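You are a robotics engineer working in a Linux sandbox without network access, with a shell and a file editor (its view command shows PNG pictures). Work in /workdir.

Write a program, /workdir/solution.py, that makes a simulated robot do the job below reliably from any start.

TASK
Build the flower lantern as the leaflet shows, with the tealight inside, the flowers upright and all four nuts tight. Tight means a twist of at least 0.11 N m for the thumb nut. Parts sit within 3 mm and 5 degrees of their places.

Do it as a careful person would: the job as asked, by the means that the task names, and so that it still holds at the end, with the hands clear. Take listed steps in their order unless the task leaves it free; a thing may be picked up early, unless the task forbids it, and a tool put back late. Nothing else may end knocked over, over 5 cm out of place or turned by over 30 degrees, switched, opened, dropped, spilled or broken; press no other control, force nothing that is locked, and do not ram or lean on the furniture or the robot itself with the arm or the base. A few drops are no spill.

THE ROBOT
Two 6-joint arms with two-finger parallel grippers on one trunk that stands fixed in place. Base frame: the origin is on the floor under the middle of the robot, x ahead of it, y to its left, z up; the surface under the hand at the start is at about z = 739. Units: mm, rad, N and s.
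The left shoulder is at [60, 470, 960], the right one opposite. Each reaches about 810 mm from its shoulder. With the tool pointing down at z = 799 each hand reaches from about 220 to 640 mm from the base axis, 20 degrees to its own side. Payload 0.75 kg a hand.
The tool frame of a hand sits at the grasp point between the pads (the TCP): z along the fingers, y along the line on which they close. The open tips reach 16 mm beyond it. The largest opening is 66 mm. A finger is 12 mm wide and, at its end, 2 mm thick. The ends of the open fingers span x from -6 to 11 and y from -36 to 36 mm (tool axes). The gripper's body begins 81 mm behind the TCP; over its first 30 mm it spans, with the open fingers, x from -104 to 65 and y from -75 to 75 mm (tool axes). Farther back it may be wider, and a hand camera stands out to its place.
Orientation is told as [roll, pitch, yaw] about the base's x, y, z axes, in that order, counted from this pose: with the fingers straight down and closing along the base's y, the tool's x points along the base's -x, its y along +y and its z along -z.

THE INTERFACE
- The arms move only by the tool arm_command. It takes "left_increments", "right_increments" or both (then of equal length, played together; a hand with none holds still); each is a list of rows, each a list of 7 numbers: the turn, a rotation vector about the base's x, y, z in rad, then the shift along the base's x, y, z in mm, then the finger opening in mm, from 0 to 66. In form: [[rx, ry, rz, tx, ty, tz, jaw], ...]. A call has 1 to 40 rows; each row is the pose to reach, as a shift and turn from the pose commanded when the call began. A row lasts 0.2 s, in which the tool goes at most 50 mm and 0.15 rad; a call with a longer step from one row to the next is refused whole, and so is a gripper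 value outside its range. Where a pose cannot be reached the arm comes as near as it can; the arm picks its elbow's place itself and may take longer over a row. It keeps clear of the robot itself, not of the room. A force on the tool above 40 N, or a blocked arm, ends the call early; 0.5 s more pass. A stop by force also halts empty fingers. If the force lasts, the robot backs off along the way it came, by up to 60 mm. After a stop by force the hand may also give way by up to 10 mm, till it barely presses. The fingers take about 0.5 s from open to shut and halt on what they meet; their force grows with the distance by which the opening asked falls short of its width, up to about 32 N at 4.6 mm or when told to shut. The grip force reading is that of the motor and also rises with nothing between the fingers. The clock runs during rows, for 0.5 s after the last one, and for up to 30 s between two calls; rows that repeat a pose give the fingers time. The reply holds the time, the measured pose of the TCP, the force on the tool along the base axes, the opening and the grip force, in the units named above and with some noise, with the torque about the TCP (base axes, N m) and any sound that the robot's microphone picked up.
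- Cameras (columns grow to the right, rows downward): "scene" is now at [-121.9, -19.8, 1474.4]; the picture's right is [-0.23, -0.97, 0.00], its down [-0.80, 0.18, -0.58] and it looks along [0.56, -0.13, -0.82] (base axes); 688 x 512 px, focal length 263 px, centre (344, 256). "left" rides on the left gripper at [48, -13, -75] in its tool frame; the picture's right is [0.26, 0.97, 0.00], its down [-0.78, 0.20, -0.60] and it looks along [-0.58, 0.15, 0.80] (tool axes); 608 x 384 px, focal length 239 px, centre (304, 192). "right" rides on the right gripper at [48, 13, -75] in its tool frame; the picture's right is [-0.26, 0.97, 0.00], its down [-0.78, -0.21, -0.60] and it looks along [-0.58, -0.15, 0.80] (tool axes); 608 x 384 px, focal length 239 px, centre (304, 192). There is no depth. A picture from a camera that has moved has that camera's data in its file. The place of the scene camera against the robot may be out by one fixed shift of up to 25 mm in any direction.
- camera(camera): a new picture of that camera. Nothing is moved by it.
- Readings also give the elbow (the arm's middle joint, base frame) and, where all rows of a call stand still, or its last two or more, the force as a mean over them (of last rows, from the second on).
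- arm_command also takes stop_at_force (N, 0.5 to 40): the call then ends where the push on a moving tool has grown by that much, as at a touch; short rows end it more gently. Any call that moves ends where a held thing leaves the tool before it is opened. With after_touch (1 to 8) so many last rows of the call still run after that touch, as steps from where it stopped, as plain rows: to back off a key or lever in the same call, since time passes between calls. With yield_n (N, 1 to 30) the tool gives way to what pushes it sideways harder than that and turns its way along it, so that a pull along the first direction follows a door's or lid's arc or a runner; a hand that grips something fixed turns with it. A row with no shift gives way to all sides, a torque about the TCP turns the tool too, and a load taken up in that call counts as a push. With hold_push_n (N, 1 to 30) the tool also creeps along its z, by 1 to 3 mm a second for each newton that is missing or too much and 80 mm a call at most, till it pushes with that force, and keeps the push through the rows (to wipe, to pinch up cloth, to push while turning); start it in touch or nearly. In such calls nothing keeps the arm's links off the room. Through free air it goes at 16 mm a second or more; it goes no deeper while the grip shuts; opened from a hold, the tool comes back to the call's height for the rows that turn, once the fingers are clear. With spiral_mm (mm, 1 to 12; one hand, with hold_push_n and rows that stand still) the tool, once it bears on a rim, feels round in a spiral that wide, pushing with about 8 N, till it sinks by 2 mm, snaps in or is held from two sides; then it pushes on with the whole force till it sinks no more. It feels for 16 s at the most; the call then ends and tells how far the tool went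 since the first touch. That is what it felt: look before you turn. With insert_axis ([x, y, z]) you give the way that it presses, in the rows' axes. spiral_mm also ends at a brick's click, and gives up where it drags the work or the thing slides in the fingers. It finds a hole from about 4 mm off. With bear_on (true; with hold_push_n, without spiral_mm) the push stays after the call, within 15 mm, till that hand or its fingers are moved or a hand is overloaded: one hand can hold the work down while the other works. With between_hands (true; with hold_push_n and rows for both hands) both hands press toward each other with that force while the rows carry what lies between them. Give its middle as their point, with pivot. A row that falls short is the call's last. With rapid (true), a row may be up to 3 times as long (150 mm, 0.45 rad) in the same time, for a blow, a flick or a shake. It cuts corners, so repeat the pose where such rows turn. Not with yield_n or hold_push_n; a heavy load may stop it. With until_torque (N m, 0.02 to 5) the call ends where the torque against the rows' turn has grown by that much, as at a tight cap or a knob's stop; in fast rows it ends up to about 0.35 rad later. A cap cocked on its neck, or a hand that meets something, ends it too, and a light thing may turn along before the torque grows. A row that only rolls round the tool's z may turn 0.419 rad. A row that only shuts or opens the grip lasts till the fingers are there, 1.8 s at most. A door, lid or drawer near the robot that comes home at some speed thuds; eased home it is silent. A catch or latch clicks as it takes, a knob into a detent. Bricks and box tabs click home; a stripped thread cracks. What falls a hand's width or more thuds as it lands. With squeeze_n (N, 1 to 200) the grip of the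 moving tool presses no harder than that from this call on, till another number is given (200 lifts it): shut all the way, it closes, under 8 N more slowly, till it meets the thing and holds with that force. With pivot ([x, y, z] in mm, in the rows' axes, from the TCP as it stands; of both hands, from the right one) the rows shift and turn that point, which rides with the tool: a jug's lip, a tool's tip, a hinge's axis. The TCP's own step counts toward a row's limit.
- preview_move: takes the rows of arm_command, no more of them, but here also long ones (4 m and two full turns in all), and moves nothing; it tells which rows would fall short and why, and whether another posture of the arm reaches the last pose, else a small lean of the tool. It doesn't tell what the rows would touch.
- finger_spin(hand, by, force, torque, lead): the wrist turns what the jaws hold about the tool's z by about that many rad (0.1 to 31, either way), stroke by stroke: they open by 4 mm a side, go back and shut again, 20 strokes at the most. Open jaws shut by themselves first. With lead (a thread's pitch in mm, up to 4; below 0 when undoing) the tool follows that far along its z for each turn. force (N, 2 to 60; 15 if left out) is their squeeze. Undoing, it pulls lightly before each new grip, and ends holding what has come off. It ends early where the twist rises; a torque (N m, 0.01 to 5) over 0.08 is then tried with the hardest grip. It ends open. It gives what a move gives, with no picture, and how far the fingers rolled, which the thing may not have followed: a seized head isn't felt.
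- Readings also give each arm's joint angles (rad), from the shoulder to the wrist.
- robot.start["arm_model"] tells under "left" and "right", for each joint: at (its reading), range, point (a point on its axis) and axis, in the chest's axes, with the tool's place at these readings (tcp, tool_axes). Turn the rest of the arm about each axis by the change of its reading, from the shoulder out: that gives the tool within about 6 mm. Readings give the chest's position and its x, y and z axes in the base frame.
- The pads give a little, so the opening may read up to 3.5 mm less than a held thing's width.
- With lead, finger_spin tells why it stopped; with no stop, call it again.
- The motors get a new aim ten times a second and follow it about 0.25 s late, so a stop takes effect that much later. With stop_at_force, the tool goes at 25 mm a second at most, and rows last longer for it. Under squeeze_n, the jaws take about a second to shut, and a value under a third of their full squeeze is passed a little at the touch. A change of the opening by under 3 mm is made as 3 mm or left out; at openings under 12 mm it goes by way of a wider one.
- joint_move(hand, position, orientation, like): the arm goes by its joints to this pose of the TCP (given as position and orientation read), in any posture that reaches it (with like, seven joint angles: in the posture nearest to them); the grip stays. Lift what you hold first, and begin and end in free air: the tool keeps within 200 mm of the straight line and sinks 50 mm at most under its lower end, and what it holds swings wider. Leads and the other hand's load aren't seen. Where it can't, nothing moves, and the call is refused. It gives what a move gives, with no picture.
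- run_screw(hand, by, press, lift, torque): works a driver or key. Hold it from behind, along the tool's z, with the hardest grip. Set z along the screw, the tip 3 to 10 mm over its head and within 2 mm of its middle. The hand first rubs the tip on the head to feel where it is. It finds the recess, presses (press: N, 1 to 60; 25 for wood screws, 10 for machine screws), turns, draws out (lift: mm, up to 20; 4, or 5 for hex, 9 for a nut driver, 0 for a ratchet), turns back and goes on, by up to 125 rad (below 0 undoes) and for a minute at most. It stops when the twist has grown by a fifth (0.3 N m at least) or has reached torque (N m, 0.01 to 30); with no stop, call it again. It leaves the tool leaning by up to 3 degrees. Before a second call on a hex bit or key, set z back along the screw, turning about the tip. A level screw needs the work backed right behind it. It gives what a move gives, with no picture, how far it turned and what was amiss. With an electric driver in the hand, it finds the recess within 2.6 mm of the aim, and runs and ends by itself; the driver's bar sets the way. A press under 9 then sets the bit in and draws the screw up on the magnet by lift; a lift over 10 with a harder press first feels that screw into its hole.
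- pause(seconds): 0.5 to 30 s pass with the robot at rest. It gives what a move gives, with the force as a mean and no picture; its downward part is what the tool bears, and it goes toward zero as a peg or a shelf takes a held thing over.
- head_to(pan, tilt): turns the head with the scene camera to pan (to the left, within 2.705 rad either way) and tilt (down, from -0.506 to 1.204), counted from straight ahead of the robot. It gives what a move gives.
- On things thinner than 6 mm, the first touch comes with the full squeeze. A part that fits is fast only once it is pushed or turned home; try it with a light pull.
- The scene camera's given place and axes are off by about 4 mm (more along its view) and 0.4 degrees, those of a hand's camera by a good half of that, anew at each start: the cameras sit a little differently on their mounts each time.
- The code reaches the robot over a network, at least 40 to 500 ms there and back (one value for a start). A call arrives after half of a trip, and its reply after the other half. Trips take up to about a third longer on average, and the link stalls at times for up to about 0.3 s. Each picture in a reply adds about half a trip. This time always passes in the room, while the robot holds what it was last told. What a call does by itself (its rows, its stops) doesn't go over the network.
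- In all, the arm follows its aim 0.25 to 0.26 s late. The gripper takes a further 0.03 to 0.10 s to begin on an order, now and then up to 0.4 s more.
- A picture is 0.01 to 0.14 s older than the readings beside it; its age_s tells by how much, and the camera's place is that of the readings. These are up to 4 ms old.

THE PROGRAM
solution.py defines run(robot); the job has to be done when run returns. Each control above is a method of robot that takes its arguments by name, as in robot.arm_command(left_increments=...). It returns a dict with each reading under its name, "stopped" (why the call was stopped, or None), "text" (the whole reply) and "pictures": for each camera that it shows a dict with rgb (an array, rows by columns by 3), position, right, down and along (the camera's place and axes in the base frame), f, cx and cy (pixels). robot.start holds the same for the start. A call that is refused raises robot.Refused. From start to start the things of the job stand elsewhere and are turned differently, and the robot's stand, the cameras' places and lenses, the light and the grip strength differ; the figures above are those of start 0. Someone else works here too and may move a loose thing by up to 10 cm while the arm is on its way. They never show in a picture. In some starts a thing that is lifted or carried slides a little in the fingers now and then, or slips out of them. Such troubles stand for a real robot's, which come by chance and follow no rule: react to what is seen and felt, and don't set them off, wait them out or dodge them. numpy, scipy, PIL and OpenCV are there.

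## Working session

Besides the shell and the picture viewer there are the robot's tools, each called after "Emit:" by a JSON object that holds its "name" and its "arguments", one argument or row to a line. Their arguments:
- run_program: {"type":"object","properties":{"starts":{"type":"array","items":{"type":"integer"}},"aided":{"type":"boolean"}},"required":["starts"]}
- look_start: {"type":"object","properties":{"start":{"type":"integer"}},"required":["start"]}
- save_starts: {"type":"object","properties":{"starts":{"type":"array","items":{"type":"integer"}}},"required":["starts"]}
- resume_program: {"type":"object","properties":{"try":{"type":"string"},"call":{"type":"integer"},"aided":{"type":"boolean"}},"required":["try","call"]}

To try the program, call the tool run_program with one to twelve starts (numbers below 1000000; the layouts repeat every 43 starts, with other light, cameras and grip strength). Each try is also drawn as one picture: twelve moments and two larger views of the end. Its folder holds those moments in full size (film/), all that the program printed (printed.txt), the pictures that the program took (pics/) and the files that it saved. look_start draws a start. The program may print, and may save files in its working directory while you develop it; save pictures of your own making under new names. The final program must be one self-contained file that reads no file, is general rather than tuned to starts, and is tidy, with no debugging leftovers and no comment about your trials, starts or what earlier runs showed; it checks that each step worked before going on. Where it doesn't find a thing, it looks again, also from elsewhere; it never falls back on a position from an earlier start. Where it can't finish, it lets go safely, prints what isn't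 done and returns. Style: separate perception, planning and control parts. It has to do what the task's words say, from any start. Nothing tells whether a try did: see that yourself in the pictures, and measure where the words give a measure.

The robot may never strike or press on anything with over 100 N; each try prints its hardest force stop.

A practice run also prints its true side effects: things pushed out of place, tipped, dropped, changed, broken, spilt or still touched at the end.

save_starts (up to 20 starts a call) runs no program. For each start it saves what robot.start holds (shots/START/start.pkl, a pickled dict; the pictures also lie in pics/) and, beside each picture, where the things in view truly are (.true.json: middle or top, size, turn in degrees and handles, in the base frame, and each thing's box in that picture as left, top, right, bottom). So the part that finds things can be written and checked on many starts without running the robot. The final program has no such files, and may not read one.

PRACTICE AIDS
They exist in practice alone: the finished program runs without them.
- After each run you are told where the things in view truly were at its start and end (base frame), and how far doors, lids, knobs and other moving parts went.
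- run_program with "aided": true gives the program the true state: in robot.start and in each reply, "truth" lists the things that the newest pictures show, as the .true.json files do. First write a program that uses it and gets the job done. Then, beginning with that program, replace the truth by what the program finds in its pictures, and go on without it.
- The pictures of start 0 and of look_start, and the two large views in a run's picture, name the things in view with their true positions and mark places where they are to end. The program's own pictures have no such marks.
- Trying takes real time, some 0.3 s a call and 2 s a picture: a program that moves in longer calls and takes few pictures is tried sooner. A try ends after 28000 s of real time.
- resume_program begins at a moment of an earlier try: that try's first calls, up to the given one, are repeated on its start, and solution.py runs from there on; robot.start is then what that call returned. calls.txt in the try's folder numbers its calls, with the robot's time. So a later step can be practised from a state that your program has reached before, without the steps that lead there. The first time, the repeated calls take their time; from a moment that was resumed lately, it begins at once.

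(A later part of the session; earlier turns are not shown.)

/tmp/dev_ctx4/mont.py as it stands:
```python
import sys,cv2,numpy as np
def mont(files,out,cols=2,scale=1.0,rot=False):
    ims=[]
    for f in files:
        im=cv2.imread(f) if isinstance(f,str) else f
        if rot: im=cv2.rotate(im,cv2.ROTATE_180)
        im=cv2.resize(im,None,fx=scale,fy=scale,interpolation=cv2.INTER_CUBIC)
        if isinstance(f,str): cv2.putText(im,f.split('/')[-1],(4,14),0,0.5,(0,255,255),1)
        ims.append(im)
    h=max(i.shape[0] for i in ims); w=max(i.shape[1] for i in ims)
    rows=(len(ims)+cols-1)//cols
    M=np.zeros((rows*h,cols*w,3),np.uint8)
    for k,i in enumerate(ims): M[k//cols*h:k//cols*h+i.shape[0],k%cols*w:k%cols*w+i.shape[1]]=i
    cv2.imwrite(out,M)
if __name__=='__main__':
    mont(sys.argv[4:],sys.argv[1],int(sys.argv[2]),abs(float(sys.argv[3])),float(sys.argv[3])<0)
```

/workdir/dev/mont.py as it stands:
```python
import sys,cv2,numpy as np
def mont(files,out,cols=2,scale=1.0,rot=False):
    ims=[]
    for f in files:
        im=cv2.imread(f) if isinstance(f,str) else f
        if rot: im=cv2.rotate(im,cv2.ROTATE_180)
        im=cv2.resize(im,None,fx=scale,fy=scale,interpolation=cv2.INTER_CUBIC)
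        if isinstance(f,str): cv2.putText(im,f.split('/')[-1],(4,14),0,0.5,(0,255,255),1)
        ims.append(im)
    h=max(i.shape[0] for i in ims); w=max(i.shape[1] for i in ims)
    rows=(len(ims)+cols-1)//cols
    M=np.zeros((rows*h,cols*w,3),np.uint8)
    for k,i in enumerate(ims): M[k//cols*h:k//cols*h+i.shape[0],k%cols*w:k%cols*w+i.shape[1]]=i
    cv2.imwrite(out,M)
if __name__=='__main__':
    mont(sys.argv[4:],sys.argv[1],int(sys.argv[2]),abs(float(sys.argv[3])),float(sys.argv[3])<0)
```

```bash
cd /workdir; cat dev/p8_skills.py
```

```text
# ======================================================================================
# Control: the hands' skills
# ======================================================================================

PARKED = {side: pose((260, 440 * sign, 1000), POINTING_DOWN) for side, sign in SIDES.items()}
# From where the left hand surveys the bench (x, y, z, roll, pitch, yaw); the right one mirrors it.
SURVEY = ((240, 370, 1000, 0.1, 0.3, 0.2), (330, 330, 1000, 0, 0.2, -0.2), (430, 340, 980, 0.1, -0.1, 0.6),
          (530, 300, 965, 0, -0.35, -0.3), (510, 210, 975, 0.15, -0.3, 0.5), (520, 150, 965, -0.35, -0.4, -0.9),
          (430, 130, 990, -0.35, -0.1, -1.6), (400, 200, 950, 0.05, 0.15, -2.3), (290, 130, 1020, -0.25, 0.1, -1.2),
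          (250, 130, 980, -0.1, 0.15, -0.3), (350, 150, 950, 0.2, -0.2, 0.5), (450, 140, 950, -0.15, -0.25, 0.0),
          (400, 300, 1010, 0, 0.1, 2.0))
# The aim is off by these shifts in turn, where a part doesn't go in at once.
SEARCH = np.vstack([np.zeros((2, 3)), 1.0 * ring_directions(4), 2.0 * ring_directions(6)])
STROKE = 2.7          # the wrist rolls from minus to plus this angle
NUT_OPENING = 27.0
TIGHT = 0.16          # the twist, in N m, to which the nuts are tightened


class Hand:
    """An arm that takes, carries and puts the bench's parts."""

    def __init__(self, arm, planner):
        self.arm, self.side, self.planner, self.bench = arm, arm.side, planner, planner.bench
        self.part = self.grip = self.held = None  # what it holds, how, and at which pose in the tool's frame
        self.goal = None                          # the pose, in the base's frame, at which that is to sit
        self.view = None

    # ---- moving and looking

    def load(self):
        return np.zeros((0, 3)) if self.part is None else apply(self.held, self.part.shape.skin[::7])

    def aloft(self, T):
        return self.planner.aloft(self.side, T, self.load())

    def travel(self, T):
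        self.arm.pass_through(self.arm.postures(self.planner.way(self.side, self.arm.tool, T, self.load())))
        self.carry()

    def park(self):
        if np.linalg.norm(difference(self.arm.tool, PARKED[self.side])[:3]) > 40:
            self.travel(self.aloft(PARKED[self.side]))

    def carry(self):
        if self.part is not None:
            self.part.pose = self.arm.tool @ self.held

    def look(self):
        self.carry()
        self.view = self.arm.look()
        return self.view

    def survey(self, variant):
        """Views of this hand's half of the bench; each variant looks from somewhat elsewhere."""
        sign, views = SIDES[self.side], []
        if self.part is None:
            self.arm.jaw = FULL_OPENING
        for x, y, z, roll, pitch, yaw in SURVEY:
            place = np.array([x, y * sign, z]) + min(variant, 1) * rot_z(2.4 * variant) @ (35, 0, 0)
            self.travel(self.aloft(pose(place, tool_axes(roll * sign, pitch, yaw * sign + 0.3 * np.sin(variant)))))
            views.append(self.look())
            if self.part is not None:
                self.view.free = self.view.uncovered(self.load())
        self.park()
        return views

    def locate(self, part, views, shift=3.0):
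        """Corrects the pose of a part that stands on the bench."""
        bench = self.bench
        flat = tilt_of(part.pose) < 0.1 and part.shape is not PANE and bench.beyond_edge(part.pose[:3, 3]) < -2
        lean = 0.003 if flat else 0.03 if part.shape.turns else 0.08
        spread = spread_of([shift, shift, 0.5 if flat else 1.2], [lean, lean, shift / max(part.shape.radius, 40)])
        group, riders = (bench.lantern(), bench.riders()) if part is bench.base else ([part], [])
        fit = fit_shape(part.shape, levelled(part.pose) if flat else part.pose, spread, views, bench.others(*group), riders=riders)
        log("   locate", part.shape.name, txt(fit.pose), mm(difference(fit.pose, part.pose)), "%.2f %d" % (fit.support, fit.seen))
        debug(views[-1], part.shape, fit.pose, bench.others(*group), False, riders, fit.support)
        if fit.seen < 60:
            return
        if fit.support < 0.5:
            raise Trouble(f"the {part.shape.name} is not where it was")
        if part is bench.base:
            bench.move_base(fit.pose)
        part.pose = fit.pose

    def squared(self, held):
        """A pose in the tool's frame without what the pads don't allow."""
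        axes, shape = held[:3, :3], self.part.shape
        point = apply(held, self.grip.point) * [1, 0, 1]
        axes = turn_between(axes[:, 2], unit(axes[:, 2] * [1, 0, 1])) @ axes
        if shape in (POST, PANE):
            axes = axes @ rot_z(-wrap(np.arctan2(axes[1, 0], axes[1, 1]), np.pi))
        return pose(point, axes) @ pose(-self.grip.point)

    def feel_held(self, pivoted=False):
        """Looks how the held part lies between the pads."""
        fit = fit_held(self.part.shape, self.squared(self.held), self.look(), pivoted)
        log("   held", mm(difference(fit.pose, self.held)), "%.2f %d" % (fit.support, fit.seen))
        debug(self.view, self.part.shape, fit.pose, (), True, (), fit.support)
        if fit.support < 0.35:
            raise Trouble(f"the {self.part.shape.name} isn't seen between the fingers")
        self.held = fit.pose
        self.carry()

    # ---- taking and putting

    def holds(self, width):
        return -3.8 < self.arm.opening - width < 1.5 and self.arm.opening > 1.2

    def grasp(self, part, grip, tool):
        """Looks at the part from near and shuts the fingers on it; returns where the tool was to be for that."""
        arm, in_part = self.arm, inverse(part.pose) @ tool
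        arm.jaw = grip.opening
        self.travel(backed(tool, STAND_OFF))
        self.locate(part, [self.look()])
        tool = part.pose @ in_part
        arm.line(backed(tool, 22))
        arm.line(backed(tool, 5), 60)
        arm.settle(tool, across=1.0, along=1.0, angle=0.02, tries=4)
        log("   at grip", mm(arm.miss(tool, (0, 0, 0))))
        arm.set_jaw(0)
        log("   width", arm.opening)
        if not self.holds(grip.width):
            raise Trouble(f"the grip missed the {part.shape.name}")
        return tool

    def take(self, part, grip):
        arm = self.arm
        tool = self.grasp(part, grip, self.planner.taking(self.side, part, grip, self.planner.obstacles(part))[1])
        self.part, self.grip = part, grip
        self.held = self.squared(inverse(arm.tool) @ tool @ grip.held)
        into = np.kron(np.eye(2), arm.tool[:3, :3].T)
        spread = into @ spread_of([1.5, 1.5, 0.5], [0.005, 0.005, 0.02]) @ into.T
        fit = fit_shape(part.shape, self.held, spread, [self.look()], self.bench.others(part), held=True)
        log("   gripped", mm(difference(fit.pose, self.held)), "%.2f %d" % (fit.support, fit.seen))
        self.held = fit.pose
        arm.line(raised(arm.tool, LIFT), 60)
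        self.feel_held()

    def press(self, T, depth):
        """Goes down to depth below T, or bears on what is in the way; returns how far above T the tool then is."""
        self.arm.line(raised(T, -depth), 20, bearing=True)
        self.carry()
        return self.arm.tool[2, 3] - T[2, 3]

    def let_go(self):
        self.arm.relax()
        self.carry()
        self.arm.set_jaw(self.arm.opening + 1 + RELEASE)
        self.part = None
        self.arm.line(raised(self.arm.tool, STAND_OFF), 60)

    def put(self, places):
        """Stands the held part on the best of the places."""
        part = self.part
        tool = self.planner.putting(self.side, part.shape, places, self.held, self.grip.width, self.planner.obstacles(part))[1]
        if tool is None:
            raise Trouble(f"the {part.shape.name} can't be put down as it is held")
        place, tipped = tool @ self.held, tilt_of(tool @ self.held) > 0.1
        self.travel(raised(tool, LIFT + 5))
        self.feel_held()
        self.arm.line(raised(place @ inverse(self.held), 8), 60)
        left = self.press(place @ inverse(self.held), 4)
        log("   put", "%.1f" % left, self.arm.force)
        if left > 3:
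            raise Trouble(f"something is in the way of the {part.shape.name}")
        self.let_go()
        part.pose = standing(*part.middle[:2], self.bench.level, yaw_of(part.pose))
        self.locate(part, [self.look()], 5.0 if tipped else 2.0)

    def drag(self, grip, route):
        """Slides the lantern over the board, by each of the route's shifts in turn."""
        arm, bench = self.arm, self.bench
        tool = self.grasp(bench.base, grip, bench.base.pose @ grip.tool)
        start, level = arm.tool, bench.base.pose[2, 3]
        for shift in route[1:]:
            arm.line(raised(shifted(start, shift), -1), 60)
            T = arm.tool @ inverse(start) @ tool @ grip.held
            bench.move_base(standing(*T[:2, 3], level, yaw_of(T)))
            log("   drag", mm(arm.miss(shifted(start, shift), (0, 0, 0))), arm.force, arm.opening)
        self.press(shifted(start, route[-1]), 4)
        self.let_go()
        self.locate(bench.base, [self.look()], 5.0)

    def withdraw(self):
        """Gets clear after some trouble, with the part only if that is still held."""
        arm = self.arm
        arm.relax()
        if self.part is not None and not self.holds(self.grip.width):
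            self.part = None
        if self.part is None and arm.jaw == 0:
            arm.set_jaw(arm.opening + 1 + RELEASE)
        arm.line(self.aloft(arm.tool), 60)
        self.park()

    # ---- building

    def aim(self, height):
        """The tool's pose with the held part at a height over its seat."""
        base = self.bench.base.pose
        return pose(apply(base, self.goal[:3, 3] + UP * height), rot_z(yaw_of(base)) @ self.goal[:3, :3]) @ inverse(self.held)

    def viewpoint(self, near):
        """A pose level with near from which the camera shows the lantern well."""
        group, best = self.bench.lantern(), (-np.inf, near)
        for shift in np.vstack([np.zeros(3), *(radius * ring_directions(8) for radius in (45, 90, 135))]):
            T = shifted(near, shift)
            if 800 - 3 * np.linalg.norm(shift) > best[0] and self.planner.stretch(self.side, wrists(T)) < WRIST_REACH:
                others = [*self.bench.others(*group, self.part), Part(self.part.shape, T @ self.held)]
                length = np.minimum(group_edges(group, np.eye(4), self.view.moved_to(T), others, False)[4], 3).sum()
                best = max(best, (min(length, 800) - 3 * np.linalg.norm(shift), T), key=lambda pair: pair[0])
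        return best[1]

    def bring(self, seat):
        """Brings the held part near a seat and finds how the two lie."""
        bench, shape = self.bench, self.part.shape
        if shape is NUT:
            self.held = pose(self.held[:3, 3], self.grip.held[:3, :3])
        tool = self.planner.building(self.side, shape, seat, self.held, self.grip.width, self.planner.obstacles(self.part))[1]
        if tool is None:
            raise Trouble(f"the {shape.name} can't be built in as it is held")
        axes = (inverse(bench.base.pose) @ tool @ self.held)[:3, :3]
        self.goal = pose(SEATS[shape][seat][:3, 3], axes)
        if shape is NUT:
            self.goal[:3, :3] = rot_z(self.arm.postures([tool])[0][5] + STROKE) @ axes
        self.travel(self.viewpoint(self.aloft(self.aim(ENTRY[shape] + 12))))
        self.feel_held()
        self.locate(bench.base, [self.view], 4.0)
        self.travel(self.aim(ENTRY[shape] + 16))

    def hover(self, offset, pivoted):
        """Sets the held part just over what guides it to its seat; returns the tool's pose at the touch."""
        arm, entry = self.arm, ENTRY[self.part.shape]
        arm.line(self.aim(entry + 7), 20)
        self.feel_held(pivoted)
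        self.locate(self.bench.base, [self.view], 1.5)
        if self.part.shape is NUT:
            self.held = pose(self.held[:3, 3], self.grip.held[:3, :3])
        over = shifted(self.aim(entry + 3), offset)
        arm.line(over, 20)
        arm.settle(over, self.held[:3, 3], across=0.7, tries=4)
        log("   above", mm(arm.miss(over, self.held[:3, 3])), arm.force)
        return raised(over, -3)

    def enter(self):
        """Sets the held part into what guides it to its seat."""
        for k, offset in enumerate(SEARCH):
            left = self.press(self.hover(offset, k > 0), 7)
            log("   in %.1f" % left, self.arm.force)
            if left < -3.5 and (self.arm.force[2] < 9 or self.part.shape is TEALIGHT):
                return
            self.arm.line(self.aim(ENTRY[self.part.shape] + 14), 30)
        raise Trouble(f"the {self.part.shape.name} doesn't go in")

    def lower(self):
        """Leads the held part down to its seat."""
        arm, shape = self.arm, self.part.shape
        if ENTRY[shape] > 30:
            for height in (ENTRY[shape] - 25, ENTRY[shape] - 50, 16):
                arm.line(self.aim(height), 40, bearing=True)
                log("   down", mm(arm.miss(self.aim(height), self.held[:3, 3])), arm.force)
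            self.feel_held()
        for depth in (5, 7, 9):
            left = self.press(self.aim(0), depth)
            log("   seat %.1f" % left, arm.force)
            arm.relax()
            self.feel_held()
            height = (inverse(self.bench.base.pose) @ self.part.pose)[2, 3] - self.goal[2, 3]
            log("   height %.1f" % height)
            if height < 2.0:
                return
            arm.line(raised(arm.tool, 6), 30)
        raise Trouble(f"the {shape.name} doesn't go down to its seat")

    def build(self, seat):
        """Builds in the held part."""
        part, bench = self.part, self.bench
        self.bring(seat)
        if part.shape is NUT:
            return self.screw_on(seat)
        self.enter()
        self.lower()
        self.let_go()
        part.seat, part.pose = seat, bench.seat_pose(part.shape, seat)
        self.locate(bench.base, [self.look()], 2.0)
        seen = look_at_seat(part.shape, seat, [self.view], bench, bench.others(part))
        if seen is None or seen.seat is None:
            part.seat = None
            raise Trouble(f"the {part.shape.name} doesn't sit in its place")

    # ---- the nuts

    def screw_on(self, seat):
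        """Starts the held nut on its rod, and tightens it."""
        arm, nut = self.arm, self.part
        for offset in SEARCH:
            left = self.press(self.hover(offset, False), 7)
            log("   on rod %.1f" % left, arm.force)
            arm.roll(STROKE - arm.joints[5])
            arm.relax()
            self.feel_held()
            height = nut.pose[2, 3] - self.bench.seat_pose(NUT, seat)[2, 3]
            log("   height %.1f" % height)
            if height < ENTRY[NUT] - 2.2:
                self.part, nut.seat, nut.pose = None, seat, raised(self.bench.seat_pose(NUT, seat), height)
                return self.tighten(nut)
            arm.roll(-STROKE - arm.joints[5])
            arm.line(self.aim(ENTRY[NUT] + 14), 30)
        raise Trouble("the nut doesn't go on its rod")

    def over_nut(self, nut, axes):
        """The tool's pose to turn a nut, with the fingertips clear of the roof."""
        plate = self.bench.seat_pose(NUT, nut.seat)[2, 3]
        return pose([*nut.pose[:2, 3], max(plate + 3.5, nut.pose[2, 3] + 2) + FINGERTIP], axes)

    def return_to(self, nut):
        """Brings the open fingers round a nut that is on its rod."""
        grip = BUILDING_GRIPS[NUT][0]
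        tool = self.planner.building(self.side, NUT, nut.seat, grip.held, grip.width, self.planner.obstacles(nut))[1]
        axes = rot_z(self.arm.postures([tool])[0][5] - STROKE) @ tool[:3, :3]
        self.arm.jaw = NUT_OPENING + 4
        self.travel(raised(self.over_nut(nut, axes), 25))
        self.locate(self.bench.base, [self.look()])
        self.arm.line(raised(self.over_nut(nut, axes), 14), 30)
        self.arm.settle(raised(self.over_nut(nut, axes), 10), across=1.0, tries=4)
        self.arm.line(raised(self.over_nut(nut, axes), 2), 30)

    def regrip(self, nut):
        """Opens, rolls back and shuts on the nut again; returns its gap over the roof."""
        arm, bench = self.arm, self.bench
        arm.jaw = NUT_OPENING
        arm.roll(0)
        views = [self.look()]
        arm.roll(-STROKE - arm.joints[5])
        fit = fit_shape(NUT, nut.pose, spread_of([1.5, 1.5, 1], [0.002, 0.002, 1e-4]), [*views, self.look()], bench.others(nut))
        gap = fit.pose[2, 3] - bench.seat_pose(NUT, nut.seat)[2, 3]
        log("   nut gap %.2f" % gap, mm(difference(fit.pose, nut.pose))[:3], "%.2f" % fit.support, apply(inverse(arm.tool), fit.pose[:3, 3]))
        debug(self.view, NUT, fit.pose, (), False, (), fit.support)
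        if fit.support < 0.4:
            raise Trouble("the nut isn't seen on its rod")
        bench.move_base(shifted(bench.base.pose, (fit.pose - nut.pose)[:3, 3] * [1, 1, 0]))
        nut.pose = levelled(fit.pose)
        tool = self.over_nut(nut, rot_z(yaw_of(arm.tool @ pose(axes=POINTING_DOWN))) @ POINTING_DOWN)
        miss = arm.miss(tool, (0, 0, 12))
        if np.hypot(*miss[:2]) > 1.5 or abs(miss[2]) > 1.3 or np.hypot(*miss[3:5]) > 0.02:
            arm.settle(tool, (0, 0, 12), across=0.9, along=1.0, tries=5)
            log("   settled", mm(miss), mm(arm.miss(tool, (0, 0, 12))))
        arm.jaw = 0
        arm.roll(0)
        if not self.holds(2 * NUT_RADIUS):
            raise Trouble("the grip missed the nut")
        return gap

    def stroke(self, gap):
        """Turns the gripped nut as far as the wrist goes, slowly if it is nearly down; tells whether it resists."""
        arm = self.arm
        pace, reach = (0.4, 2 * STROKE) if gap > 2.0 else (0.08, 1.1)
        while arm.joints[5] < STROKE - 0.2:
            stopped = arm.roll(min(reach, STROKE - arm.joints[5]), pace, until_torque=0.12)
            log("   rolled q6 %.2f" % arm.joints[5], arm.twist, arm.force, arm.opening, stopped, truth_note())
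            if stopped or arm.twist > 0.13:
                return True
        return False

    def tighten(self, nut):
        """Screws down a nut round which the fingers are."""
        arm = self.arm
        for _ in range(14):
            resists = self.stroke(self.regrip(nut))
            if resists:
                for _ in range(4):
                    stopped = arm.roll(0.06, 0.03)
                    log("   more q6 %.2f" % arm.joints[5], arm.twist, arm.force, stopped, truth_note())
                nut.tight = True
                break
            nut.pose = raised(nut.pose, -0.7)
        self.let_go()
        self.locate(self.bench.base, [self.look()], 8.0)
        if not nut.tight:
            raise Trouble("the nut doesn't get tight")
```

```bash
cd /workdir; cat dev/p9_task.py dev/hooks.py dev/build.py dev/plansim.py; cat /tmp/ps.sh dev/lg.sh
```

```text
# ======================================================================================
# The job
# ======================================================================================

MOST_STEPS, MOST_TROUBLES = 90, 12


class Builder:
    """Does, step by step, what the state of the bench calls for."""

    def __init__(self, robot):
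        arms = {side: Arm(robot, side) for side in SIDES}
        self.bench = Bench()
        self.planner = Planner(self.bench, {side: arm.kinematics for side, arm in arms.items()})
        self.hands = {side: Hand(arm, self.planner) for side, arm in arms.items()}
        self.surveys = 0
        self.early_views = []  # kept until the arms are calibrated
        self.calibrated = self.started = False

    def hand(self, side):
        """The hand of that side, with the other one out of its way."""
        for hand in self.hands.values():
            if hand.side != side:
                hand.park()
        return self.hands[side]

    def calibrate(self, views):
        """Finds the cameras' colour casts, the arms' errors and the board, by which the frame is levelled."""
        for side, hand in self.hands.items():
            own = [view for view in views if view.side == side]
            hand.arm.balance = white_balance(own)
            for view in own:
                view.balance = hand.arm.balance
        calibrate(views, [view.free for view in views])
        board = find_board(views)
        self.bench.board = levelled(board)
        for hand in self.hands.values():
            hand.arm.kinematics.stand = self.bench.board @ inverse(board)
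        for view in views:
            view.locate()
        self.calibrated = True

    def look_round(self):
        """Surveys the bench with both hands, and again from elsewhere while a part is missing."""
        for hand in self.hands.values():
            hand.withdraw()
        views = []
        for _ in range(2):
            views += [view for side in SIDES for view in self.hand(side).survey(self.surveys)]
            self.surveys += 1
            if not self.calibrated:
                self.early_views += views
                self.calibrate(self.early_views)
                self.early_views = []
            take_stock(views, self.bench, [hand.part for hand in self.hands.values() if hand.part], not self.started)
            if not any(self.bench.missing(shape) for shape in SEATS):
                break

    def shift(self, sites, parts, users=None):
        """Shifts one of the parts, or else a neighbour that keeps the hands from it; tells whether it could."""
        plans = [sites.shifting(part, users) for part in parts]
        if all(plan[0] == np.inf for plan in plans):
            plans += [sites.shifting(other, keep_clear=[part]) for part in parts for other in self.planner.hindering(part)]
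        cost, part, side, grip, place = min(plans, key=lambda plan: plan[0])
        if cost == np.inf:
            return False
        log("SHIFT", part.shape.name, txt(part.pose), "->", txt(place), side, "%.0f" % np.degrees(grip.tilt), "%.1f" % cost)
        self.hand(side).take(part, grip)
        self.hands[side].put([place])
        return True

    def set_down(self, hand):
        """Stands what a hand holds on a free place, a pane in a rack."""
        part, bench = hand.part, self.bench
        if part.shape is PANE:
            places = [rack.pose for rack in bench.racks if all(np.linalg.norm(pane.middle - rack.middle) > 50 for pane in bench.loose(PANE))]
        else:
            hold = 0, hand.side, hand.held, hand.grip.width
            places = [self.planner.setting_down(part, [hold], [(hand.side, hand.grip)])[2]]
        if not places or places[0] is None:
            raise Trouble(f"no place was found for the {part.shape.name}")
        self.hand(hand.side).put(places)

    def go_on_with(self, hand):
        """Builds in, or else sets down, what a hand holds after some trouble."""
        shape, obstacles = hand.part.shape, self.planner.obstacles(hand.part)
        if shape is self.bench.due() and hand.grip in BUILDING_GRIPS[shape] and (shape is PANE or not hand.part.retried):
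            hand.part.retried = True
            for seat in self.bench.open_seats(shape):
                if self.planner.building(hand.side, shape, seat, hand.held, hand.grip.width, obstacles)[0] < np.inf:
                    return self.hand(hand.side).build(seat)
        self.set_down(hand)

    def retighten(self, nut):
        grip, obstacles = BUILDING_GRIPS[NUT][0], self.planner.obstacles(nut)
        cost, side = min((self.planner.building(side, NUT, nut.seat, grip.held, grip.width, obstacles)[0], side) for side in SIDES)
        if cost == np.inf:
            raise Trouble("a nut on its rod is out of reach")
        self.hand(side).return_to(nut)
        self.hands[side].tighten(nut)

    def move_lantern(self, sites):
        """Clears the lantern's route of one part or, if it is clear, drags the lantern."""
        blockers = sites.blockers()
        if blockers:
            if not self.shift(sites, blockers):
                raise Trouble(f"the {blockers[0].shape.name} can't be cleared out of the lantern's way")
            return
        side, grip, route = self.planner.dragging(sites.shifts[sites.next_route])
        log("DRAG", txt(self.bench.base.pose), route[-1], len(route), "of", len(sites.next_route), side, grip.point, "%.0f" % np.degrees(grip.tilt))
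        self.hand(side).drag(grip, route)

    def step(self):
        bench, planner, shape = self.bench, self.planner, self.bench.due()
        for hand in self.hands.values():
            if hand.part is not None:
                return self.go_on_with(hand)
        for nut in bench.built(NUT):
            if not nut.tight:
                return self.retighten(nut)
        if not bench.loose(shape):
            raise Trouble(f"no {shape.name} was found")
        self.started = True
        sites = Sites(planner)
        if len(sites.next_route) > 1:
            return self.move_lantern(sites)
        options = planner.building_options(shape)
        for seat, ways in options.items():
            plan = planner.direct(bench.loose(shape), ways)
            if plan is not None:
                part, side, grip = plan
                log("BUILD", shape.name, txt(part.pose), "seat", seat, side, "%.0f" % np.degrees(grip.tilt))
                self.hand(side).take(part, grip)
                return self.hands[side].build(seat)
        users = [way[1:] for way in next(iter(options.values()))[:6]]
        if users and shape is not PANE and self.shift(sites, bench.loose(shape), users):
            return
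        sites = Sites(planner, stay=False)
        if len(sites.next_route) == 1:
            raise Trouble(f"no way was found to build in the {shape.name}")
        self.move_lantern(sites)

    def undone(self):
        left = [f"{len(self.bench.open_seats(shape))} x {shape.name} not built in" for shape in SEATS if self.bench.open_seats(shape)]
        return left + ["a nut not tight" for nut in self.bench.built(NUT) if not nut.tight]

    def work(self, setbacks):
        """Builds until all is done or there has been too much trouble, that is, one of the setbacks."""
        troubles, unsure = 0, True
        for hand in self.hands.values():
            hand.arm.take_charge()
        for _ in range(MOST_STEPS):
            if not self.undone() or troubles > MOST_TROUBLES:
                break
            try:
                self.look_round() if unsure else self.step()
                unsure = False
            except setbacks as trouble:
                print(f"Trouble: {trouble}.")
                log_trouble()
                troubles, unsure = troubles + 1, True

    def finish(self, setbacks):
        """Sets down whatever is still held and takes the hands away."""
        for hand in self.hands.values():
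            try:
                hand.withdraw()
                if hand.part is not None:
                    self.set_down(hand)
                    hand.park()
            except setbacks as trouble:
                print(f"Trouble: {trouble}.")


def run(robot):
    builder, setbacks = Builder(robot), (Trouble, robot.Refused)
    builder.work(setbacks)
    builder.finish(setbacks)
    print("Not done: " + ", ".join(builder.undone()) + "." if builder.undone() else "The lantern is built.")


# ---- development hooks
import os, pickle, time, traceback, io
np.set_printoptions(precision=2, suppress=True, linewidth=200)
NAMES = {'lantern base': BASE, 'battery tealight': TEALIGHT, 'lantern roof': ROOF, 'grooved post': POST, 'flower pane': PANE, 'thumb nut': NUT}
SPY = None
class Spy:
    def __init__(s, r):
        s.r = r; s.start = r.start; s.Refused = r.Refused; s.truth = []; s.n = CALL0; s.t = 0; s.pics = 0; s.note(r.start); s.calls = []
    def note(s, rep):
        T = rep.get('truth')
        if T: s.truth = T if isinstance(T, list) else sum(T.values(), [])
        s.t = rep.get('t', s.t)
    def __getattr__(s, n):
        f = getattr(s.r, n)
        def g(**k):
            s.n += 1
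            rep = f(**k); s.note(rep)
            if n != 'camera':
                s.calls.append((s.n, n, k, {a: b for a, b in rep.items() if a not in ('pictures', 'truth')}))
                if rep.get('stopped'): log('      STOP', rep['stopped'])
            return rep
        return g
def log(*a):
    with open('log.txt', 'a') as f: print('%4d %4.0f' % (SPY.n, SPY.t), *a, file=f)
def txt(T): return "(%.1f %.1f %.1f yaw %.1f tilt %.1f)" % (*T[:3, 3], np.degrees(yaw_of(T)), np.degrees(tilt_of(T)))
def mm(d): return (d * [1, 1, 1, 1e3, 1e3, 1e3]).round(1)
def truth_note(): return ''
def log_trouble(): log('TROUBLE', traceback.format_exc().strip().split('\n')[-1], [l.split(', in ')[-1] for l in traceback.format_exc().split('\n') if ', in ' in l])
def debug(view, shape, T, others, held, riders=(), support=0):
    size = 300
    px = group_edges([Part(shape, np.eye(4)), *riders], T, view, others, held)[0]
    W = view.tool @ T if held else T
    if len(px): c = (px.min(0) + px.max(0)) / 2; r = (px.max(0) - px.min(0)).max() / 2 + 14
    else: c = view.project(W[:3, 3])[0]; r = 80
    s = size / 2 / r; M = np.array([[s, 0, size / 2 - c[0] * s], [0, s, size / 2 - c[1] * s]])
    im = cv2.warpAffine(view.rgb[..., ::-1].copy(), M, (size, size), flags=cv2.INTER_CUBIC); im = ((im / 255.) ** 0.7 * 255).astype(np.uint8)
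    for p in px: cv2.circle(im, tuple(int(round(a * 16)) for a in (p - c) * s + size / 2), 11, (0, 255, 0), -1, cv2.LINE_AA, 4)
    cv2.putText(im, '%d %s%s %.2f' % (SPY.n, shape.name, ' held' * held, support), (4, 16), 0, 0.55, (0, 255, 255), 2)
    os.makedirs('dbg', exist_ok=True); cv2.imwrite('dbg/%04d_%s.jpg' % (SPY.n, shape.name), im)
    mine = [t for t in SPY.truth if NAMES.get(t['name']) is shape and 'centre' in t]
    if mine:
        m = apply(W, shape.middle); t = min(mine, key=lambda t: np.linalg.norm(m - t['centre']))
        log('        true', t['centre'], t['yaw'], t['tilt'], 'mine-true', (m - t['centre']).round(1))
SHAPES = {s.name: s for s in (BASE, POST, ROOF, NUT, TEALIGHT, PANE, RACK, BOARD)}
def plain(B):
    parts = B.bench.parts
    P = lambda p: dict(vars(p), shape=p.shape.name)
    return dict(board=B.bench.board, parts=[P(p) for p in parts], racks=[P(p) for p in B.bench.racks],
                top={k: v for k, v in vars(B).items() if isinstance(v, (int, bool, float))},
                arms={k: dict(mount=h.arm.kinematics.mount, errors=h.arm.kinematics.errors, stand=h.arm.kinematics.stand, lead=h.arm.lead, jaw=h.arm.jaw, balance=h.arm.balance, order=h.arm.order,
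                              part=None if h.part is None else parts.index(h.part), held=h.held, grip=None if h.part is None else GRIPS[h.part.shape].index(h.grip)) for k, h in B.hands.items()})
def restore(B, S):
    def P(d):
        p = Part(SHAPES[d['shape']], d['pose']); vars(p).update(d, shape=p.shape); return p
    B.bench.board = S['board']; B.bench.parts = [P(d) for d in S['parts']]; B.bench.base = B.bench.parts[0]; B.bench.racks = [P(d) for d in S['racks']]
    vars(B).update(S['top'])
    for k, h in B.hands.items():
        a = S['arms'][k]; K = h.arm.kinematics; K.mount, K.errors, K.stand = a['mount'], a['errors'], a['stand']
        h.arm.lead, h.arm.jaw, h.arm.balance, h.arm.order = a['lead'], a['jaw'], a['balance'], a['order']
        if a['part'] is not None: h.part = B.bench.parts[a['part']]; h.held = a['held']; h.grip = GRIPS[h.part.shape][a['grip']]
_step, _run, _init, _look_round, _take_charge = Builder.step, run, Builder.__init__, Builder.look_round, Arm.take_charge
STATE = {}
def step(self):
    os.makedirs('state', exist_ok=True); pickle.dump(plain(self), open('state/%04d.pkl' % SPY.n, 'wb'))
    pickle.dump(SPY.calls, open('calls.pkl', 'wb'))
    if STOP(self): raise SystemExit
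    _step(self)
def init(self, robot):
    _init(self, robot)
    if RESUME: restore(self, pickle.load(open(RESUME, 'rb')))
def look_round(self):
    if RESUME and not STATE: STATE[0] = 1; return
    _look_round(self)
Builder.step, Builder.__init__, Builder.look_round = step, init, look_round
def run(robot):
    global SPY
    SPY = Spy(robot); t = time.time(); c = time.process_time()
    if RESUME:
        Arm.take_charge = lambda s: None
        r = dict(robot.start)
        if 'left_position' not in r: r = dict(SPY.pause(seconds=0.5))
        pic = dict(position=[0, 0, 0], right=[1, 0, 0], down=[0, 1, 0], along=[0, 0, 1])
        r['pictures'] = dict(left=pic, right=pic); SPY.start = r
    try: _run(SPY)
    except SystemExit: print('stopped')
    except Exception: print(traceback.format_exc()[-1500:])
    pickle.dump(SPY.calls, open('calls.pkl', 'wb'))
    print('calls %d sim %.0f real %.0f cpu %.0f' % (SPY.n, SPY.t, time.time() - t, time.process_time() - c))
# build.py final | dev [resume=RUN:CALL] [stop=EXPR] [extra=FILE]
import glob,sys,re,os
src=''.join(open(f).read() for f in sorted(glob.glob('/workdir/dev/p[0-9]*.py')))
opt=dict(a.split('=',1) for a in sys.argv[2:])
if sys.argv[1]=='final':
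    src=''.join(l for l in src.splitlines(True) if not re.match(r'\s*(log|debug|log_trouble)\(',l))
else:
    resume,call=None,0
    if 'resume' in opt:
        run,call=opt['resume'].split(':'); call=int(call); resume='/workdir/runs/%s/state/%04d.pkl'%(run,call); assert os.path.exists(resume),os.listdir(os.path.dirname(resume))
    src+='\nRESUME=%r; CALL0=%d\nSTOP=lambda B: %s\n'%(resume,call,opt.get('stop','False'))+open('/workdir/dev/hooks.py').read()
    if 'extra' in opt: src+=open(opt['extra']).read()
compile(src,'solution.py','exec'); open('/workdir/solution.py','w').write(src); print(len(src.splitlines()),'lines')
# offline: planning on true layouts with teleporting hands
exec(open('/workdir/dev/lib.py').read())
from tab import truth
NAMES={'lantern base':BASE,'battery tealight':TEALIGHT,'lantern roof':ROOF,'grooved post':POST,'flower pane':PANE,'thumb nut':NUT}
VERB='-v' in sys.argv
def log(*a):
    if VERB: print('   ',*a)
rng=np.random.default_rng(0)
class FakeArm:
    def __init__(s,r,side): s.side=side; s.kinematics=Kinematics((60,470*SIDES[side],960),np.eye(4))
Arm=FakeArm
class Hand:
    def __init__(s,arm,planner): s.side=arm.side; s.planner=planner; s.bench=planner.bench; s.part=None
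    def park(s): pass
    def take(s,part,grip):
        t=s.planner.taking(s.side,part,grip,s.planner.obstacles(part))[1]; assert t is not None
        s.part,s.grip,s.held=part,grip,grip.held; s.tilt=np.degrees(np.arccos(-t[2,2]))
    def put(s,places): s.part.pose=shifted(places[0],np.r_[rng.normal(size=2)*1.5,0]); ACT.append(s.side[0]+':'+s.part.shape.name[:3]+'(%.0f,%.0f)'%(s.tilt,np.degrees(s.grip.tilt))); s.part=None
    def build(s,seat):
        p=s.part; p.seat=seat; p.pose=s.bench.seat_pose(p.shape,seat); p.tight=True; s.part=None
        ACT.append(p.shape.name[0].upper() if p.shape is not PANE else 'F')
        s.bench.move_base(moved(s.bench.base.pose,rng.normal(size=6)*np.array([1,1,0,0,0,0.01])*(3 if p.shape is NUT else 1)))
    def drag(s,grip,route):
        s.bench.move_base(moved(shifted(s.bench.base.pose,route[-1]),rng.normal(size=6)*[2,2,0,0,0,0.03])); ACT.append('%s:DRAG(%d,%d)'%(s.side[0],*s.bench.base.pose[:2,3]))
def layout(n):
    T=truth(n); B=Builder(None); bench=B.bench
    b=[t for t in T if 'board' in t['name']]
    c=b[0]['centre'] if b else [min(t['centre'][0] for t in T if 'post' in t['name'])-25,max(t['centre'][1] for t in T if 'post' in t['name'])-275]
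    bench.board=standing(c[0],c[1],750.4)
    for t in T:
        sh=NAMES.get(t['name'])
        if sh is None: continue
        R=rot_z(np.radians(t['yaw'])); tl=np.radians(t['tilt'])
        if not sh.turns and 0.1<tl<3: R=rot(tl*np.cross(UP,bench.outward(np.array(t['centre'])))) if tl<1.4 else R@rot_x(tl)
        P=pose(t['centre']-R@sh.middle,R)
        if sh.turns: P[2,3]=750.4
        if sh is BASE: bench.base.pose=P
        else: bench.parts.append(Part(sh,P))
        if sh is PANE: bench.racks.append(Part(RACK,P))
    if bench.missing(NUT): bench.parts.append(Part(NUT,standing(c[0]-100,c[1]-120,750.4) if n!=3 else standing(504,-323,750.4)))
    return B
MAPS=[]
def drawmap(b,text):
    im=np.full((300,480,3),255,np.uint8); f=lambda p:np.int32(np.c_[240-(p[:,1]-b.board[1,3])*0.6,150-(p[:,0]-b.board[0,3])*0.6])
    cv2.polylines(im,[f(apply(b.board,np.array([[150,320,0],[-150,320,0],[-150,-320,0],[150,-320,0]])))],True,(0,0,0))
    for p in b.parts+b.racks: cv2.fillConvexPoly(im,cv2.convexHull(f(p.skin)),{BASE:(0,80,160),ROOF:(0,160,0),NUT:(0,200,255),PANE:(255,0,255),TEALIGHT:(200,200,0)}.get(p.shape,(90,90,90)))
    for s in (1,-1): cv2.circle(im,tuple(map(int,f(np.array([[60,470*s,0]]))[0])),int(585*.6),(255,0,0))
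    cv2.putText(im,text,(4,16),0,0.6,(0,0,255),2); return im
if __name__=='__main__':
  for n in [int(a) for a in sys.argv[1:] if a.isdigit()] or range(43):
    B=layout(n); ACT=[]; t=time.time(); err=''; p0=B.bench.base.pose[:2,3].copy()
    try:
        for k in range(45):
            if not B.undone(): break
            B.step()
    except Trouble as e:
        err='!!!! '+str(e); P=B.planner
        for p in B.bench.loose():
            if p.shape.name in str(e):
                o=P.obstacles(p); ok=lambda o:[(s[0],round(np.degrees(g.tilt))) for s in SIDES for g in GRIPS[p.shape] if P.taking(s,p,g,o)[0]<np.inf]
                rough=[(s[0],round(np.degrees(g.tilt))) for s in SIDES for g in GRIPS[p.shape] if P.rough_costs(s,p.pose@symmetries(p.shape)@g.tool,[LIFT*UP],STAND_OFF).min()<np.inf]
                err+='\n      %s takes %d alone %d rough %s'%(txt(p.pose),len(ok(o)),len(ok(o[:1]+1000)),rough[:1]+rough[-1:])
        if '-m' in sys.argv: MAPS.append(drawmap(B.bench,str(n)))
    print(n,'(%d,%d) (%d,%d)'%(*B.bench.board[:2,3],*p0),' '.join(ACT).replace('P P P P','PPPP').replace('F F F F','FFFF'),err,'UNDONE' if B.undone() else '','%.0fs'%(time.time()-t),flush=True)
  if MAPS: mont(MAPS,'/tmp/map%s.png'%sys.argv[-1],4)
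export OMP_NUM_THREADS=1 OPENBLAS_NUM_THREADS=1; cd /workdir; A=("$@"); h=$(( (${#A[@]}+1)/2 ))
(python3 dev/plansim.py ${A[@]:0:$h} > /tmp/a.txt 2>&1 &  python3 dev/plansim.py ${A[@]:$h} > /tmp/b.txt 2>&1; wait); cat /tmp/a.txt /tmp/b.txt | sed 's/DRAG/D/g; s/nut/n/g; s/N N/NN/g; s/N N/NN/g; s/no way was found to//; s/\.00//g; s/^\([0-9]*\) ([^)]*) ([^)]*)/\1/'| cut -c1-330
# lg.sh RUN from to [grep -v pattern]
awk -v a=$2 -v b=$3 '$1>=a && $1<=b' /workdir/runs/$1/log.txt | grep -v "^.\{10\}        true" | grep -v "  \(nut\|roof\|post\|pane\|tealight\) 0\.[0-9][0-9] (" | grep -v "${4:-zzzz}" | sed 's/<run_path>.Trouble: //; s/  */ /g; s/\[ /[/g; s/\. / /g' | cut -c1-${W:-125}
```

```bash
cd /workdir; grep -n "BUILD\|SHIFT\|DRAG\|TROUBLE" runs/030_start16/log.txt | sed 's/<run_path>.Trouble: //; s/  */ /g' | cut -c1-150 | head -70
```

```text
25: 62 82 BUILD tealight (326.6 280.6 747.8 yaw -0.0 tilt 1.2) seat 0 left 5
51: 87 137 BUILD post (530.0 302.9 748.2 yaw 89.8 tilt 0.6) seat 0 left 10
88: 127 183 BUILD post (529.5 231.0 748.2 yaw 89.8 tilt 0.5) seat 3 left 25
127: 164 230 BUILD post (454.6 303.4 747.5 yaw 90.3 tilt 0.4) seat 1 left 5
166: 203 277 BUILD post (454.4 231.4 747.9 yaw 90.0 tilt 0.6) seat 2 left 20
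203: 241 322 BUILD pane (496.6 -258.7 749.9 yaw -0.4 tilt 2.0) seat 3 right 15
240: 278 368 BUILD pane (497.1 -202.5 749.5 yaw -0.2 tilt 2.2) seat 0 right 15
271: 309 405 BUILD pane (497.6 -146.0 749.1 yaw -0.1 tilt 2.4) seat 1 right 0
314: 352 457 BUILD pane (497.5 -90.1 748.8 yaw -0.2 tilt 2.1) seat 2 right 10
340: 377 487 TROUBLE the pane isn't seen between the fingers ['work', 'step', 'step', 'build', 'lower', 'feel_held']
365: 450 595 TROUBLE the pane isn't seen between the fingers ['work', 'step', 'step', 'go_on_with', 'build', 'lower', 'feel_held']
390: 524 701 TROUBLE the pane isn't seen between the fingers ['work', 'step', 'step', 'go_on_with', 'build', 'lower', 'feel_held']
421: 606 818 TROUBLE the pane isn't seen between the fingers ['work', 'step', 'step', 'go_on_with', 'build', 'lower', 'feel_held']
446: 683 928 TROUBLE the pane isn't seen between the fingers ['work', 'step', 'step', 'go_on_with', 'build', 'lower', 'feel_held']
471: 760 1037 TROUBLE the pane isn't seen between the fingers ['work', 'step', 'step', 'go_on_with', 'build', 'lower', 'feel_held']
508: 855 1165 TROUBLE the pane isn't seen between the fingers ['work', 'step', 'step', 'go_on_with', 'build', 'lower', 'feel_held']
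533: 929 1273 TROUBLE the pane isn't seen between the fingers ['work', 'step', 'step', 'go_on_with', 'build', 'lower', 'feel_held']
558:1006 1384 TROUBLE the pane isn't seen between the fingers ['work', 'step', 'step', 'go_on_with', 'build', 'lower', 'feel_held']
594:1092 1505 BUILD roof (353.7 178.4 747.5 yaw 89.7 tilt 0.4) seat 0 left 15
632:1135 1558 BUILD nut (304.0 -285.6 750.1 yaw 0.0 tilt 1.0) seat 0 right 0
690:1227 1698 TROUBLE the base is not where it was ['work', 'step', 'step', 'build', 'screw_on', 'tighten', 'locate']
700:1286 1779 TROUBLE the lantern's base was not found ['work', 'look_round', 'look_round', 'take_stock', 'find_lantern']
710:1344 1872 TROUBLE the lantern's base was not found ['work', 'look_round', 'look_round', 'take_stock', 'find_lantern']
724:1402 1964 BUILD nut (345.9 -205.7 749.9 yaw -0.0 tilt 0.8) seat 3 right 0
783:1499 2119 TROUBLE the base is not where it was ['work', 'step', 'step', 'build', 'screw_on', 'tighten', 'locate']
```

```bash
cd /workdir; cat dev/lagdata.py dev/offl.py dev/lib.py; ls dev; free -m; nproc
```

```text
exec(open('/workdir/dev/lib.py').read())
def lagdata(run):
    C=pickle.load(open('/workdir/runs/%s/calls.pkl'%run,'rb')); out=[]
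    K={s:Kinematics((60,470*SIDES[s],960),np.eye(4)) for s in SIDES}; order={}; prev={}
    rp=lambda r,s: pose(r[s+'_position'],tool_axes(*r[s+'_orientation']))
    for n,name,k,r in C:
        if name=='joint_move': s=k['hand']; order[s]=pose(k['position'],tool_axes(*k['orientation'])); prev[s]=K[s].solve(rp(r,s)); continue
        if name!='arm_command': continue
        s='left' if 'left_increments' in k else 'right'; rows=np.array(k[s+'_increments']); o=order[s]
        qs=[K[s].solve(moved(o,np.r_[w[3:6],w[:3]])) for w in [np.zeros(7),*rows]]
        order[s]=moved(o,np.r_[rows[-1][3:6],rows[-1][:3]]); q=K[s].solve(rp(r,s))
        odd=bool(r['stopped']) or 'short' in r['text'] or 'reach' in r['text']
        if r['stopped']: order[s]=rp(r,s)
        if all(x is not None for x in qs):
            out.append(dict(n=n,s=s,q=q,cmd=qs[-1],qs=np.array(qs),before=prev[s],w=K[s].weight_arms(q),f=np.array(r[s+'_ft_force']),tq=np.array(r[s+'_torque']),odd=odd,text=r['text'],J=K[s].jacobian(q),T=rp(r,s),jaw=rows[-1][6],t=r['t']))
        prev[s]=q
    return out
# offline access to a dev run: state, views
exec(open('/workdir/dev/lib.py').read())
import json,re
SHAPES={s.name:s for s in (BASE,POST,ROOF,NUT,TEALIGHT,PANE,RACK,BOARD)}
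class Run:
    def __init__(s,run):
        s.dir='/workdir/runs/'+run; s.calls=pickle.load(open(s.dir+'/calls.pkl','rb')); s.states=sorted(int(f[:4]) for f in os.listdir(s.dir+'/state'))
        S=s.state(s.states[0]); s.K={}
        for k,a in S['arms'].items(): K=s.K[k]=Kinematics((60,470*SIDES[k],960),a['mount']); K.errors,K.stand=a['errors'],a['stand']; K.balance=a['balance']
        s.pics={int(os.path.basename(f).split('_')[0]):f for f in glob.glob(s.dir+'/pics/*.json') if 'true' not in f and 'scene' not in f}
        s.cams=[int(l.split()[0]) for l in open(s.dir+'/calls.txt') if l.split()[-1]=='camera']
        s.pics=sorted((json.load(open(f)).get('time_s',int(os.path.basename(f).split('_')[0])),os.path.getmtime(f),f) for f in glob.glob(s.dir+'/pics/*.json') if 'true' not in f and not os.path.basename(f).startswith('000_'))
        s.cams=s.cams[len(s.cams)-len(s.pics):]; s.byc=dict(zip(s.cams,[p[2] for p in s.pics]))
    def state(s,n): return pickle.load(open(s.dir+'/state/%04d.pkl'%max(k for k in s.states if k<=n),'rb'))
    def bench(s,n):
        S=s.state(n); b=Bench(); b.board=S['board']
        def P(d): p=Part(SHAPES[d['shape']],d['pose']); vars(p).update(d,shape=p.shape); return p
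        b.parts=[P(d) for d in S['parts']]; b.base=b.parts[0]; b.racks=[P(d) for d in S['racks']]; return b
    def view(s,n):
        f=s.byc[n]; side='left' if 'left' in os.path.basename(f) else 'right'
        p=json.load(open(f)); p['rgb']=cv2.imread(f[:-4]+'png')[...,::-1].copy()
        r=[c for c in s.calls if c[0]<n]; v=View(p,side,s.K[side],r[-1][3][side+'_grip_width'] if r else 66); v.balance=s.K[side].balance; v.n=n; return v
    def views(s,a,b): return [s.view(n) for n in s.cams if a<=n<=b]
def crop(v,c,r=45,size=400,text=None):
    p,d=v.project(np.array(c,float)); rp=r*v.f/d; s=size/2/rp; M=np.array([[s,0,size/2-p[0]*s],[0,s,size/2-p[1]*s]])
    im=cv2.warpAffine(v.rgb[...,::-1].copy(),M,(size,size),flags=cv2.INTER_CUBIC); im=((im/255.)**0.6*255).astype(np.uint8)
    cv2.putText(im,text or str(v.n),(4,16),0,0.55,(0,255,255),2); return im
# dev helper: exec all parts
import glob,sys,os,pickle,time
sys.path.insert(0,'/workdir/dev')
for _f in sorted(glob.glob('/workdir/dev/p[0-9]*.py')): exec(compile(open(_f).read(),_f,'exec'))
from mont import mont
np.set_printoptions(precision=2,suppress=True,linewidth=200)
class Thing:
    def __init__(s,shape,T): s.shape=shape; s.pose=T
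def show(view,shape,T,others=(),held=False,size=450,r=None,gamma=0.7,more=(),riders=()):
    px=group_edges([Part(shape,np.eye(4)),*riders],T,view,others,held)[0]
    W=view.tool@T if held else T
    if len(px): c=(px.min(0)+px.max(0))/2; r=r or (px.max(0)-px.min(0)).max()/2+12
    else: c=view.project(W[:3,3])[0]; r=r or 80
    s=size/2/r; M=np.array([[s,0,size/2-c[0]*s],[0,s,size/2-c[1]*s]])
    im=cv2.warpAffine(view.rgb[...,::-1].copy(),M,(size,size),flags=cv2.INTER_CUBIC); im=((im/255.)**gamma*255).astype(np.uint8)
    for pts,col in [(px,(0,255,0))]+[(expected_edges(a,b,view,(),h)[0],(255,255,0)) for a,b,h in more]:
        for p in pts: cv2.circle(im,tuple(int(round(a*16)) for a in (p-c)*s+size/2),14,col,-1,cv2.LINE_AA,4)
    return im
def txt(T): return "(%.2f %.2f %.2f yaw %.2f tilt %.2f)"%(*T[:3,3],np.degrees(yaw_of(T)),np.degrees(tilt_of(T)))
def classpic(v):
    c=v.colours.astype(np.float32)/255; pal=np.array([[0,60,160],[255,80,255],[0,255,255],[255,255,255],[90,130,110]],np.float32)
    im=np.clip(np.tensordot(c[[0,1,3,4,5]].transpose(1,2,0),pal,1),0,255); im[v.free==0]*=0.4; return im.astype(np.uint8)
def mm(d): return (d*[1,1,1,1e3,1e3,1e3]).round(2)
log=print
__pycache__
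build.py
cal
det.py
dm.py
hooks.py
kerr.py
kin0.py
lagdata.py
lg.sh
lib.py
mont.py
off.py
off10.py
offl.py
old_p7.txt
p1_basics.py
p2_shapes.py
p3_calib.py
p4_fit.py
p5_world.py
p5z_find.py
p6_plan.py
p7_arm.py
p8_skills.py
p9_task.py
plansim.py
rig.py
sfm.py
sub.py
sv
svload.py
tab.py
views.py
world3.py
               total        used        free      shared  buff/cache   available
Mem:            3984         264        3809          13          69        3719
Swap:              0           0           0
2
```

```bash
cd /workdir; W=150 bash dev/lg.sh 030_start16 1092 1230 "settled\|locate" | cut -c1-150 | tail -62
```

```text
1092 1505 at seat pane 2 [-0.3 -0.3 1.9 -1.7 -2.2 -8.7] 0.95 307
1092 1505 sites 1.6 [(348, -45), (348, -45)]
1092 1505 BUILD roof (353.7 178.4 747.5 yaw 89.7 tilt 0.4) seat 0 left 15
1099 1517 at grip [-0.6 -0.3 -0.3 -2.3 2.9 -1.7]
1100 1518 width 30.4
1101 1518 gripped [-0.4 -0.2 1.1 -8.9 2.7 -0.7] 0.78 507
1103 1520 held [-0.5 0.1 0.2 2.3 -13.1 0.3] 0.78 534
1105 1524 held [0.2 0.1 -0 1.9 0.8 1.3] 0.75 465
1108 1527 held [-0.9 -0.1 -0 0.1 -24.6 0.3] 0.71 471
1113 1532 above [-0.6 -1.2 -0.2 -3.1 8 1.1] [-2.8 6.4 -2.7]
1114 1533 in 0.7 [1.5 -2.6 2.6]
1117 1538 held [0 0 0.1 -0.5 0.1 0.5] 0.75 471
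1122 1544 above [0.9 -0.7 1 -20.9 -8 3.5] [-4.9 9.1 -1.5]
1123 1544 in -2.3 [4 -8.5 6.2]
1126 1548 held [0.1 0.7 -0.6 -10.6 2.9 5 ] 0.69 468
1127 1550 above [0.5 -0.3 0.3 1.2 0.5 -4.8] [-2.5 5 0.6]
1128 1552 in -6.9 [1.7 -3.1 1.5]
1129 1553 seat -1.7 [2.6 -2.8 6.5]
1131 1554 held [-0 -0 0.2 -0.4 0.6 0.4] 0.67 471
1131 1554 height -1.9
1135 1558 at seat roof 0 [0.1 -0.1 0 -2.1 -3.3 -0.4] 0.70 737
1135 1558 sites 1.2 [(347, -46)]
1135 1558 BUILD nut (304.0 -285.6 750.1 yaw 0.0 tilt 1.0) seat 0 right 0
1141 1570 at grip [-0.5 -0.4 0.8 -1.4 6.3 -3.1]
1142 1571 width 17.0
1143 1571 gripped [0.2 0.4 0.9 0.4 7.9 0.2] 0.86 168
1145 1573 held [0 0.1 -0.1 -0.4 0.7 -2.6] 0.80 168
1147 1579 held [-0.1 0 -0.2 -0.9 3.4 -2.6] 0.98 168
1150 1581 held [-0.3 -0.1 0.6 0 2.7 -2.3] 0.96 168
1155 1587 above [0.8 0.2 -0.9 -1.6 -1.2 -0.5] [-0.8 -1.5 -1.2]
1156 1588 on rod -3.4 [5.5 9 9.6]
1159 1592 held [0.2 0 -0.5 -0.2 0.8 -2.9] 0.85 168
1159 1592 height 4.5
1163 1597 nut gap 4.36 [1.2 -1.4 -0.1] 0.81 [-0.23 0.79 17.69]
1165 1602 rolled q6 2.69 0.02 [2.1 2.7 0.7] 17.0 None 
1169 1606 nut gap 3.58 [0.3 0.4 -0.1] 0.82 [-0.37 0.47 19.07]
1171 1611 rolled q6 2.68 0.03 [7.3 8.6 -0.2] 17.0 None 
1175 1616 nut gap 2.91 [0.2 1.4 0 ] 0.80 [1.05 -1 20.67]
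1181 1623 rolled q6 2.69 0.01 [-3.9 -5.6 -0.1] 17.0 None 
1185 1629 nut gap 2.77 [0.2 -0.5 0.6] 0.76 [1.19 0.01 14.34]
1192 1637 rolled q6 2.69 0.02 [4.6 4.2 4.4] 17.0 None 
1196 1643 nut gap 1.88 [-0.3 -0.8 -0.2] 0.76 [0.13 0.63 15.05]
1200 1649 rolled q6 -1.59 0.03 [1.1 -1.1 4.9] 17.0 None 
1201 1652 rolled q6 -0.49 0.02 [1.4 2 7.4] 17.0 None 
1202 1656 rolled q6 0.61 -0.01 [-3.6 -3.9 0.7] 17.0 None 
1203 1659 rolled q6 1.71 0.01 [3.8 4.2 7.9] 17.0 None 
1204 1662 rolled q6 2.70 0.01 [-3.2 -4.3 2.5] 17.0 None 
1208 1668 nut gap 1.03 [1 -2 -0.1] 0.76 [-0.58 1.53 16.3 ]
1215 1676 rolled q6 -1.59 0.02 [-3.6 -4.3 0.6] 17.0 None 
1216 1680 rolled q6 -0.48 0.03 [-8.2 -11.8 -0.3] 17.0 None 
1217 1683 rolled q6 0.61 -0.01 [2.2 3.4 2.8] 17.0 None 
1218 1686 rolled q6 1.71 0.06 [6.7 8.9 7.1] 17.0 None 
1219 1689 STOP stopped in row 8 (right hand): the torque grew by the amount asked; the commanded pose is now the measured one
1219 1689 rolled q6 2.26 -0.1 [-4.2 -5.9 0.3] 17.0 stopped in row 8 (right hand): the torque grew by the amount asked; the commanded pose is now the m
1220 1690 more q6 2.29 0.19 [-2.1 -2.8 1.6] None 
1221 1691 more q6 2.35 0.18 [3.7 5.4 5.3] None 
1222 1692 more q6 2.42 0.12 [-6.7 -10.5 0.5] None 
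1223 1694 more q6 2.47 0.14 [-2.8 -4.5 0.2] None 
```

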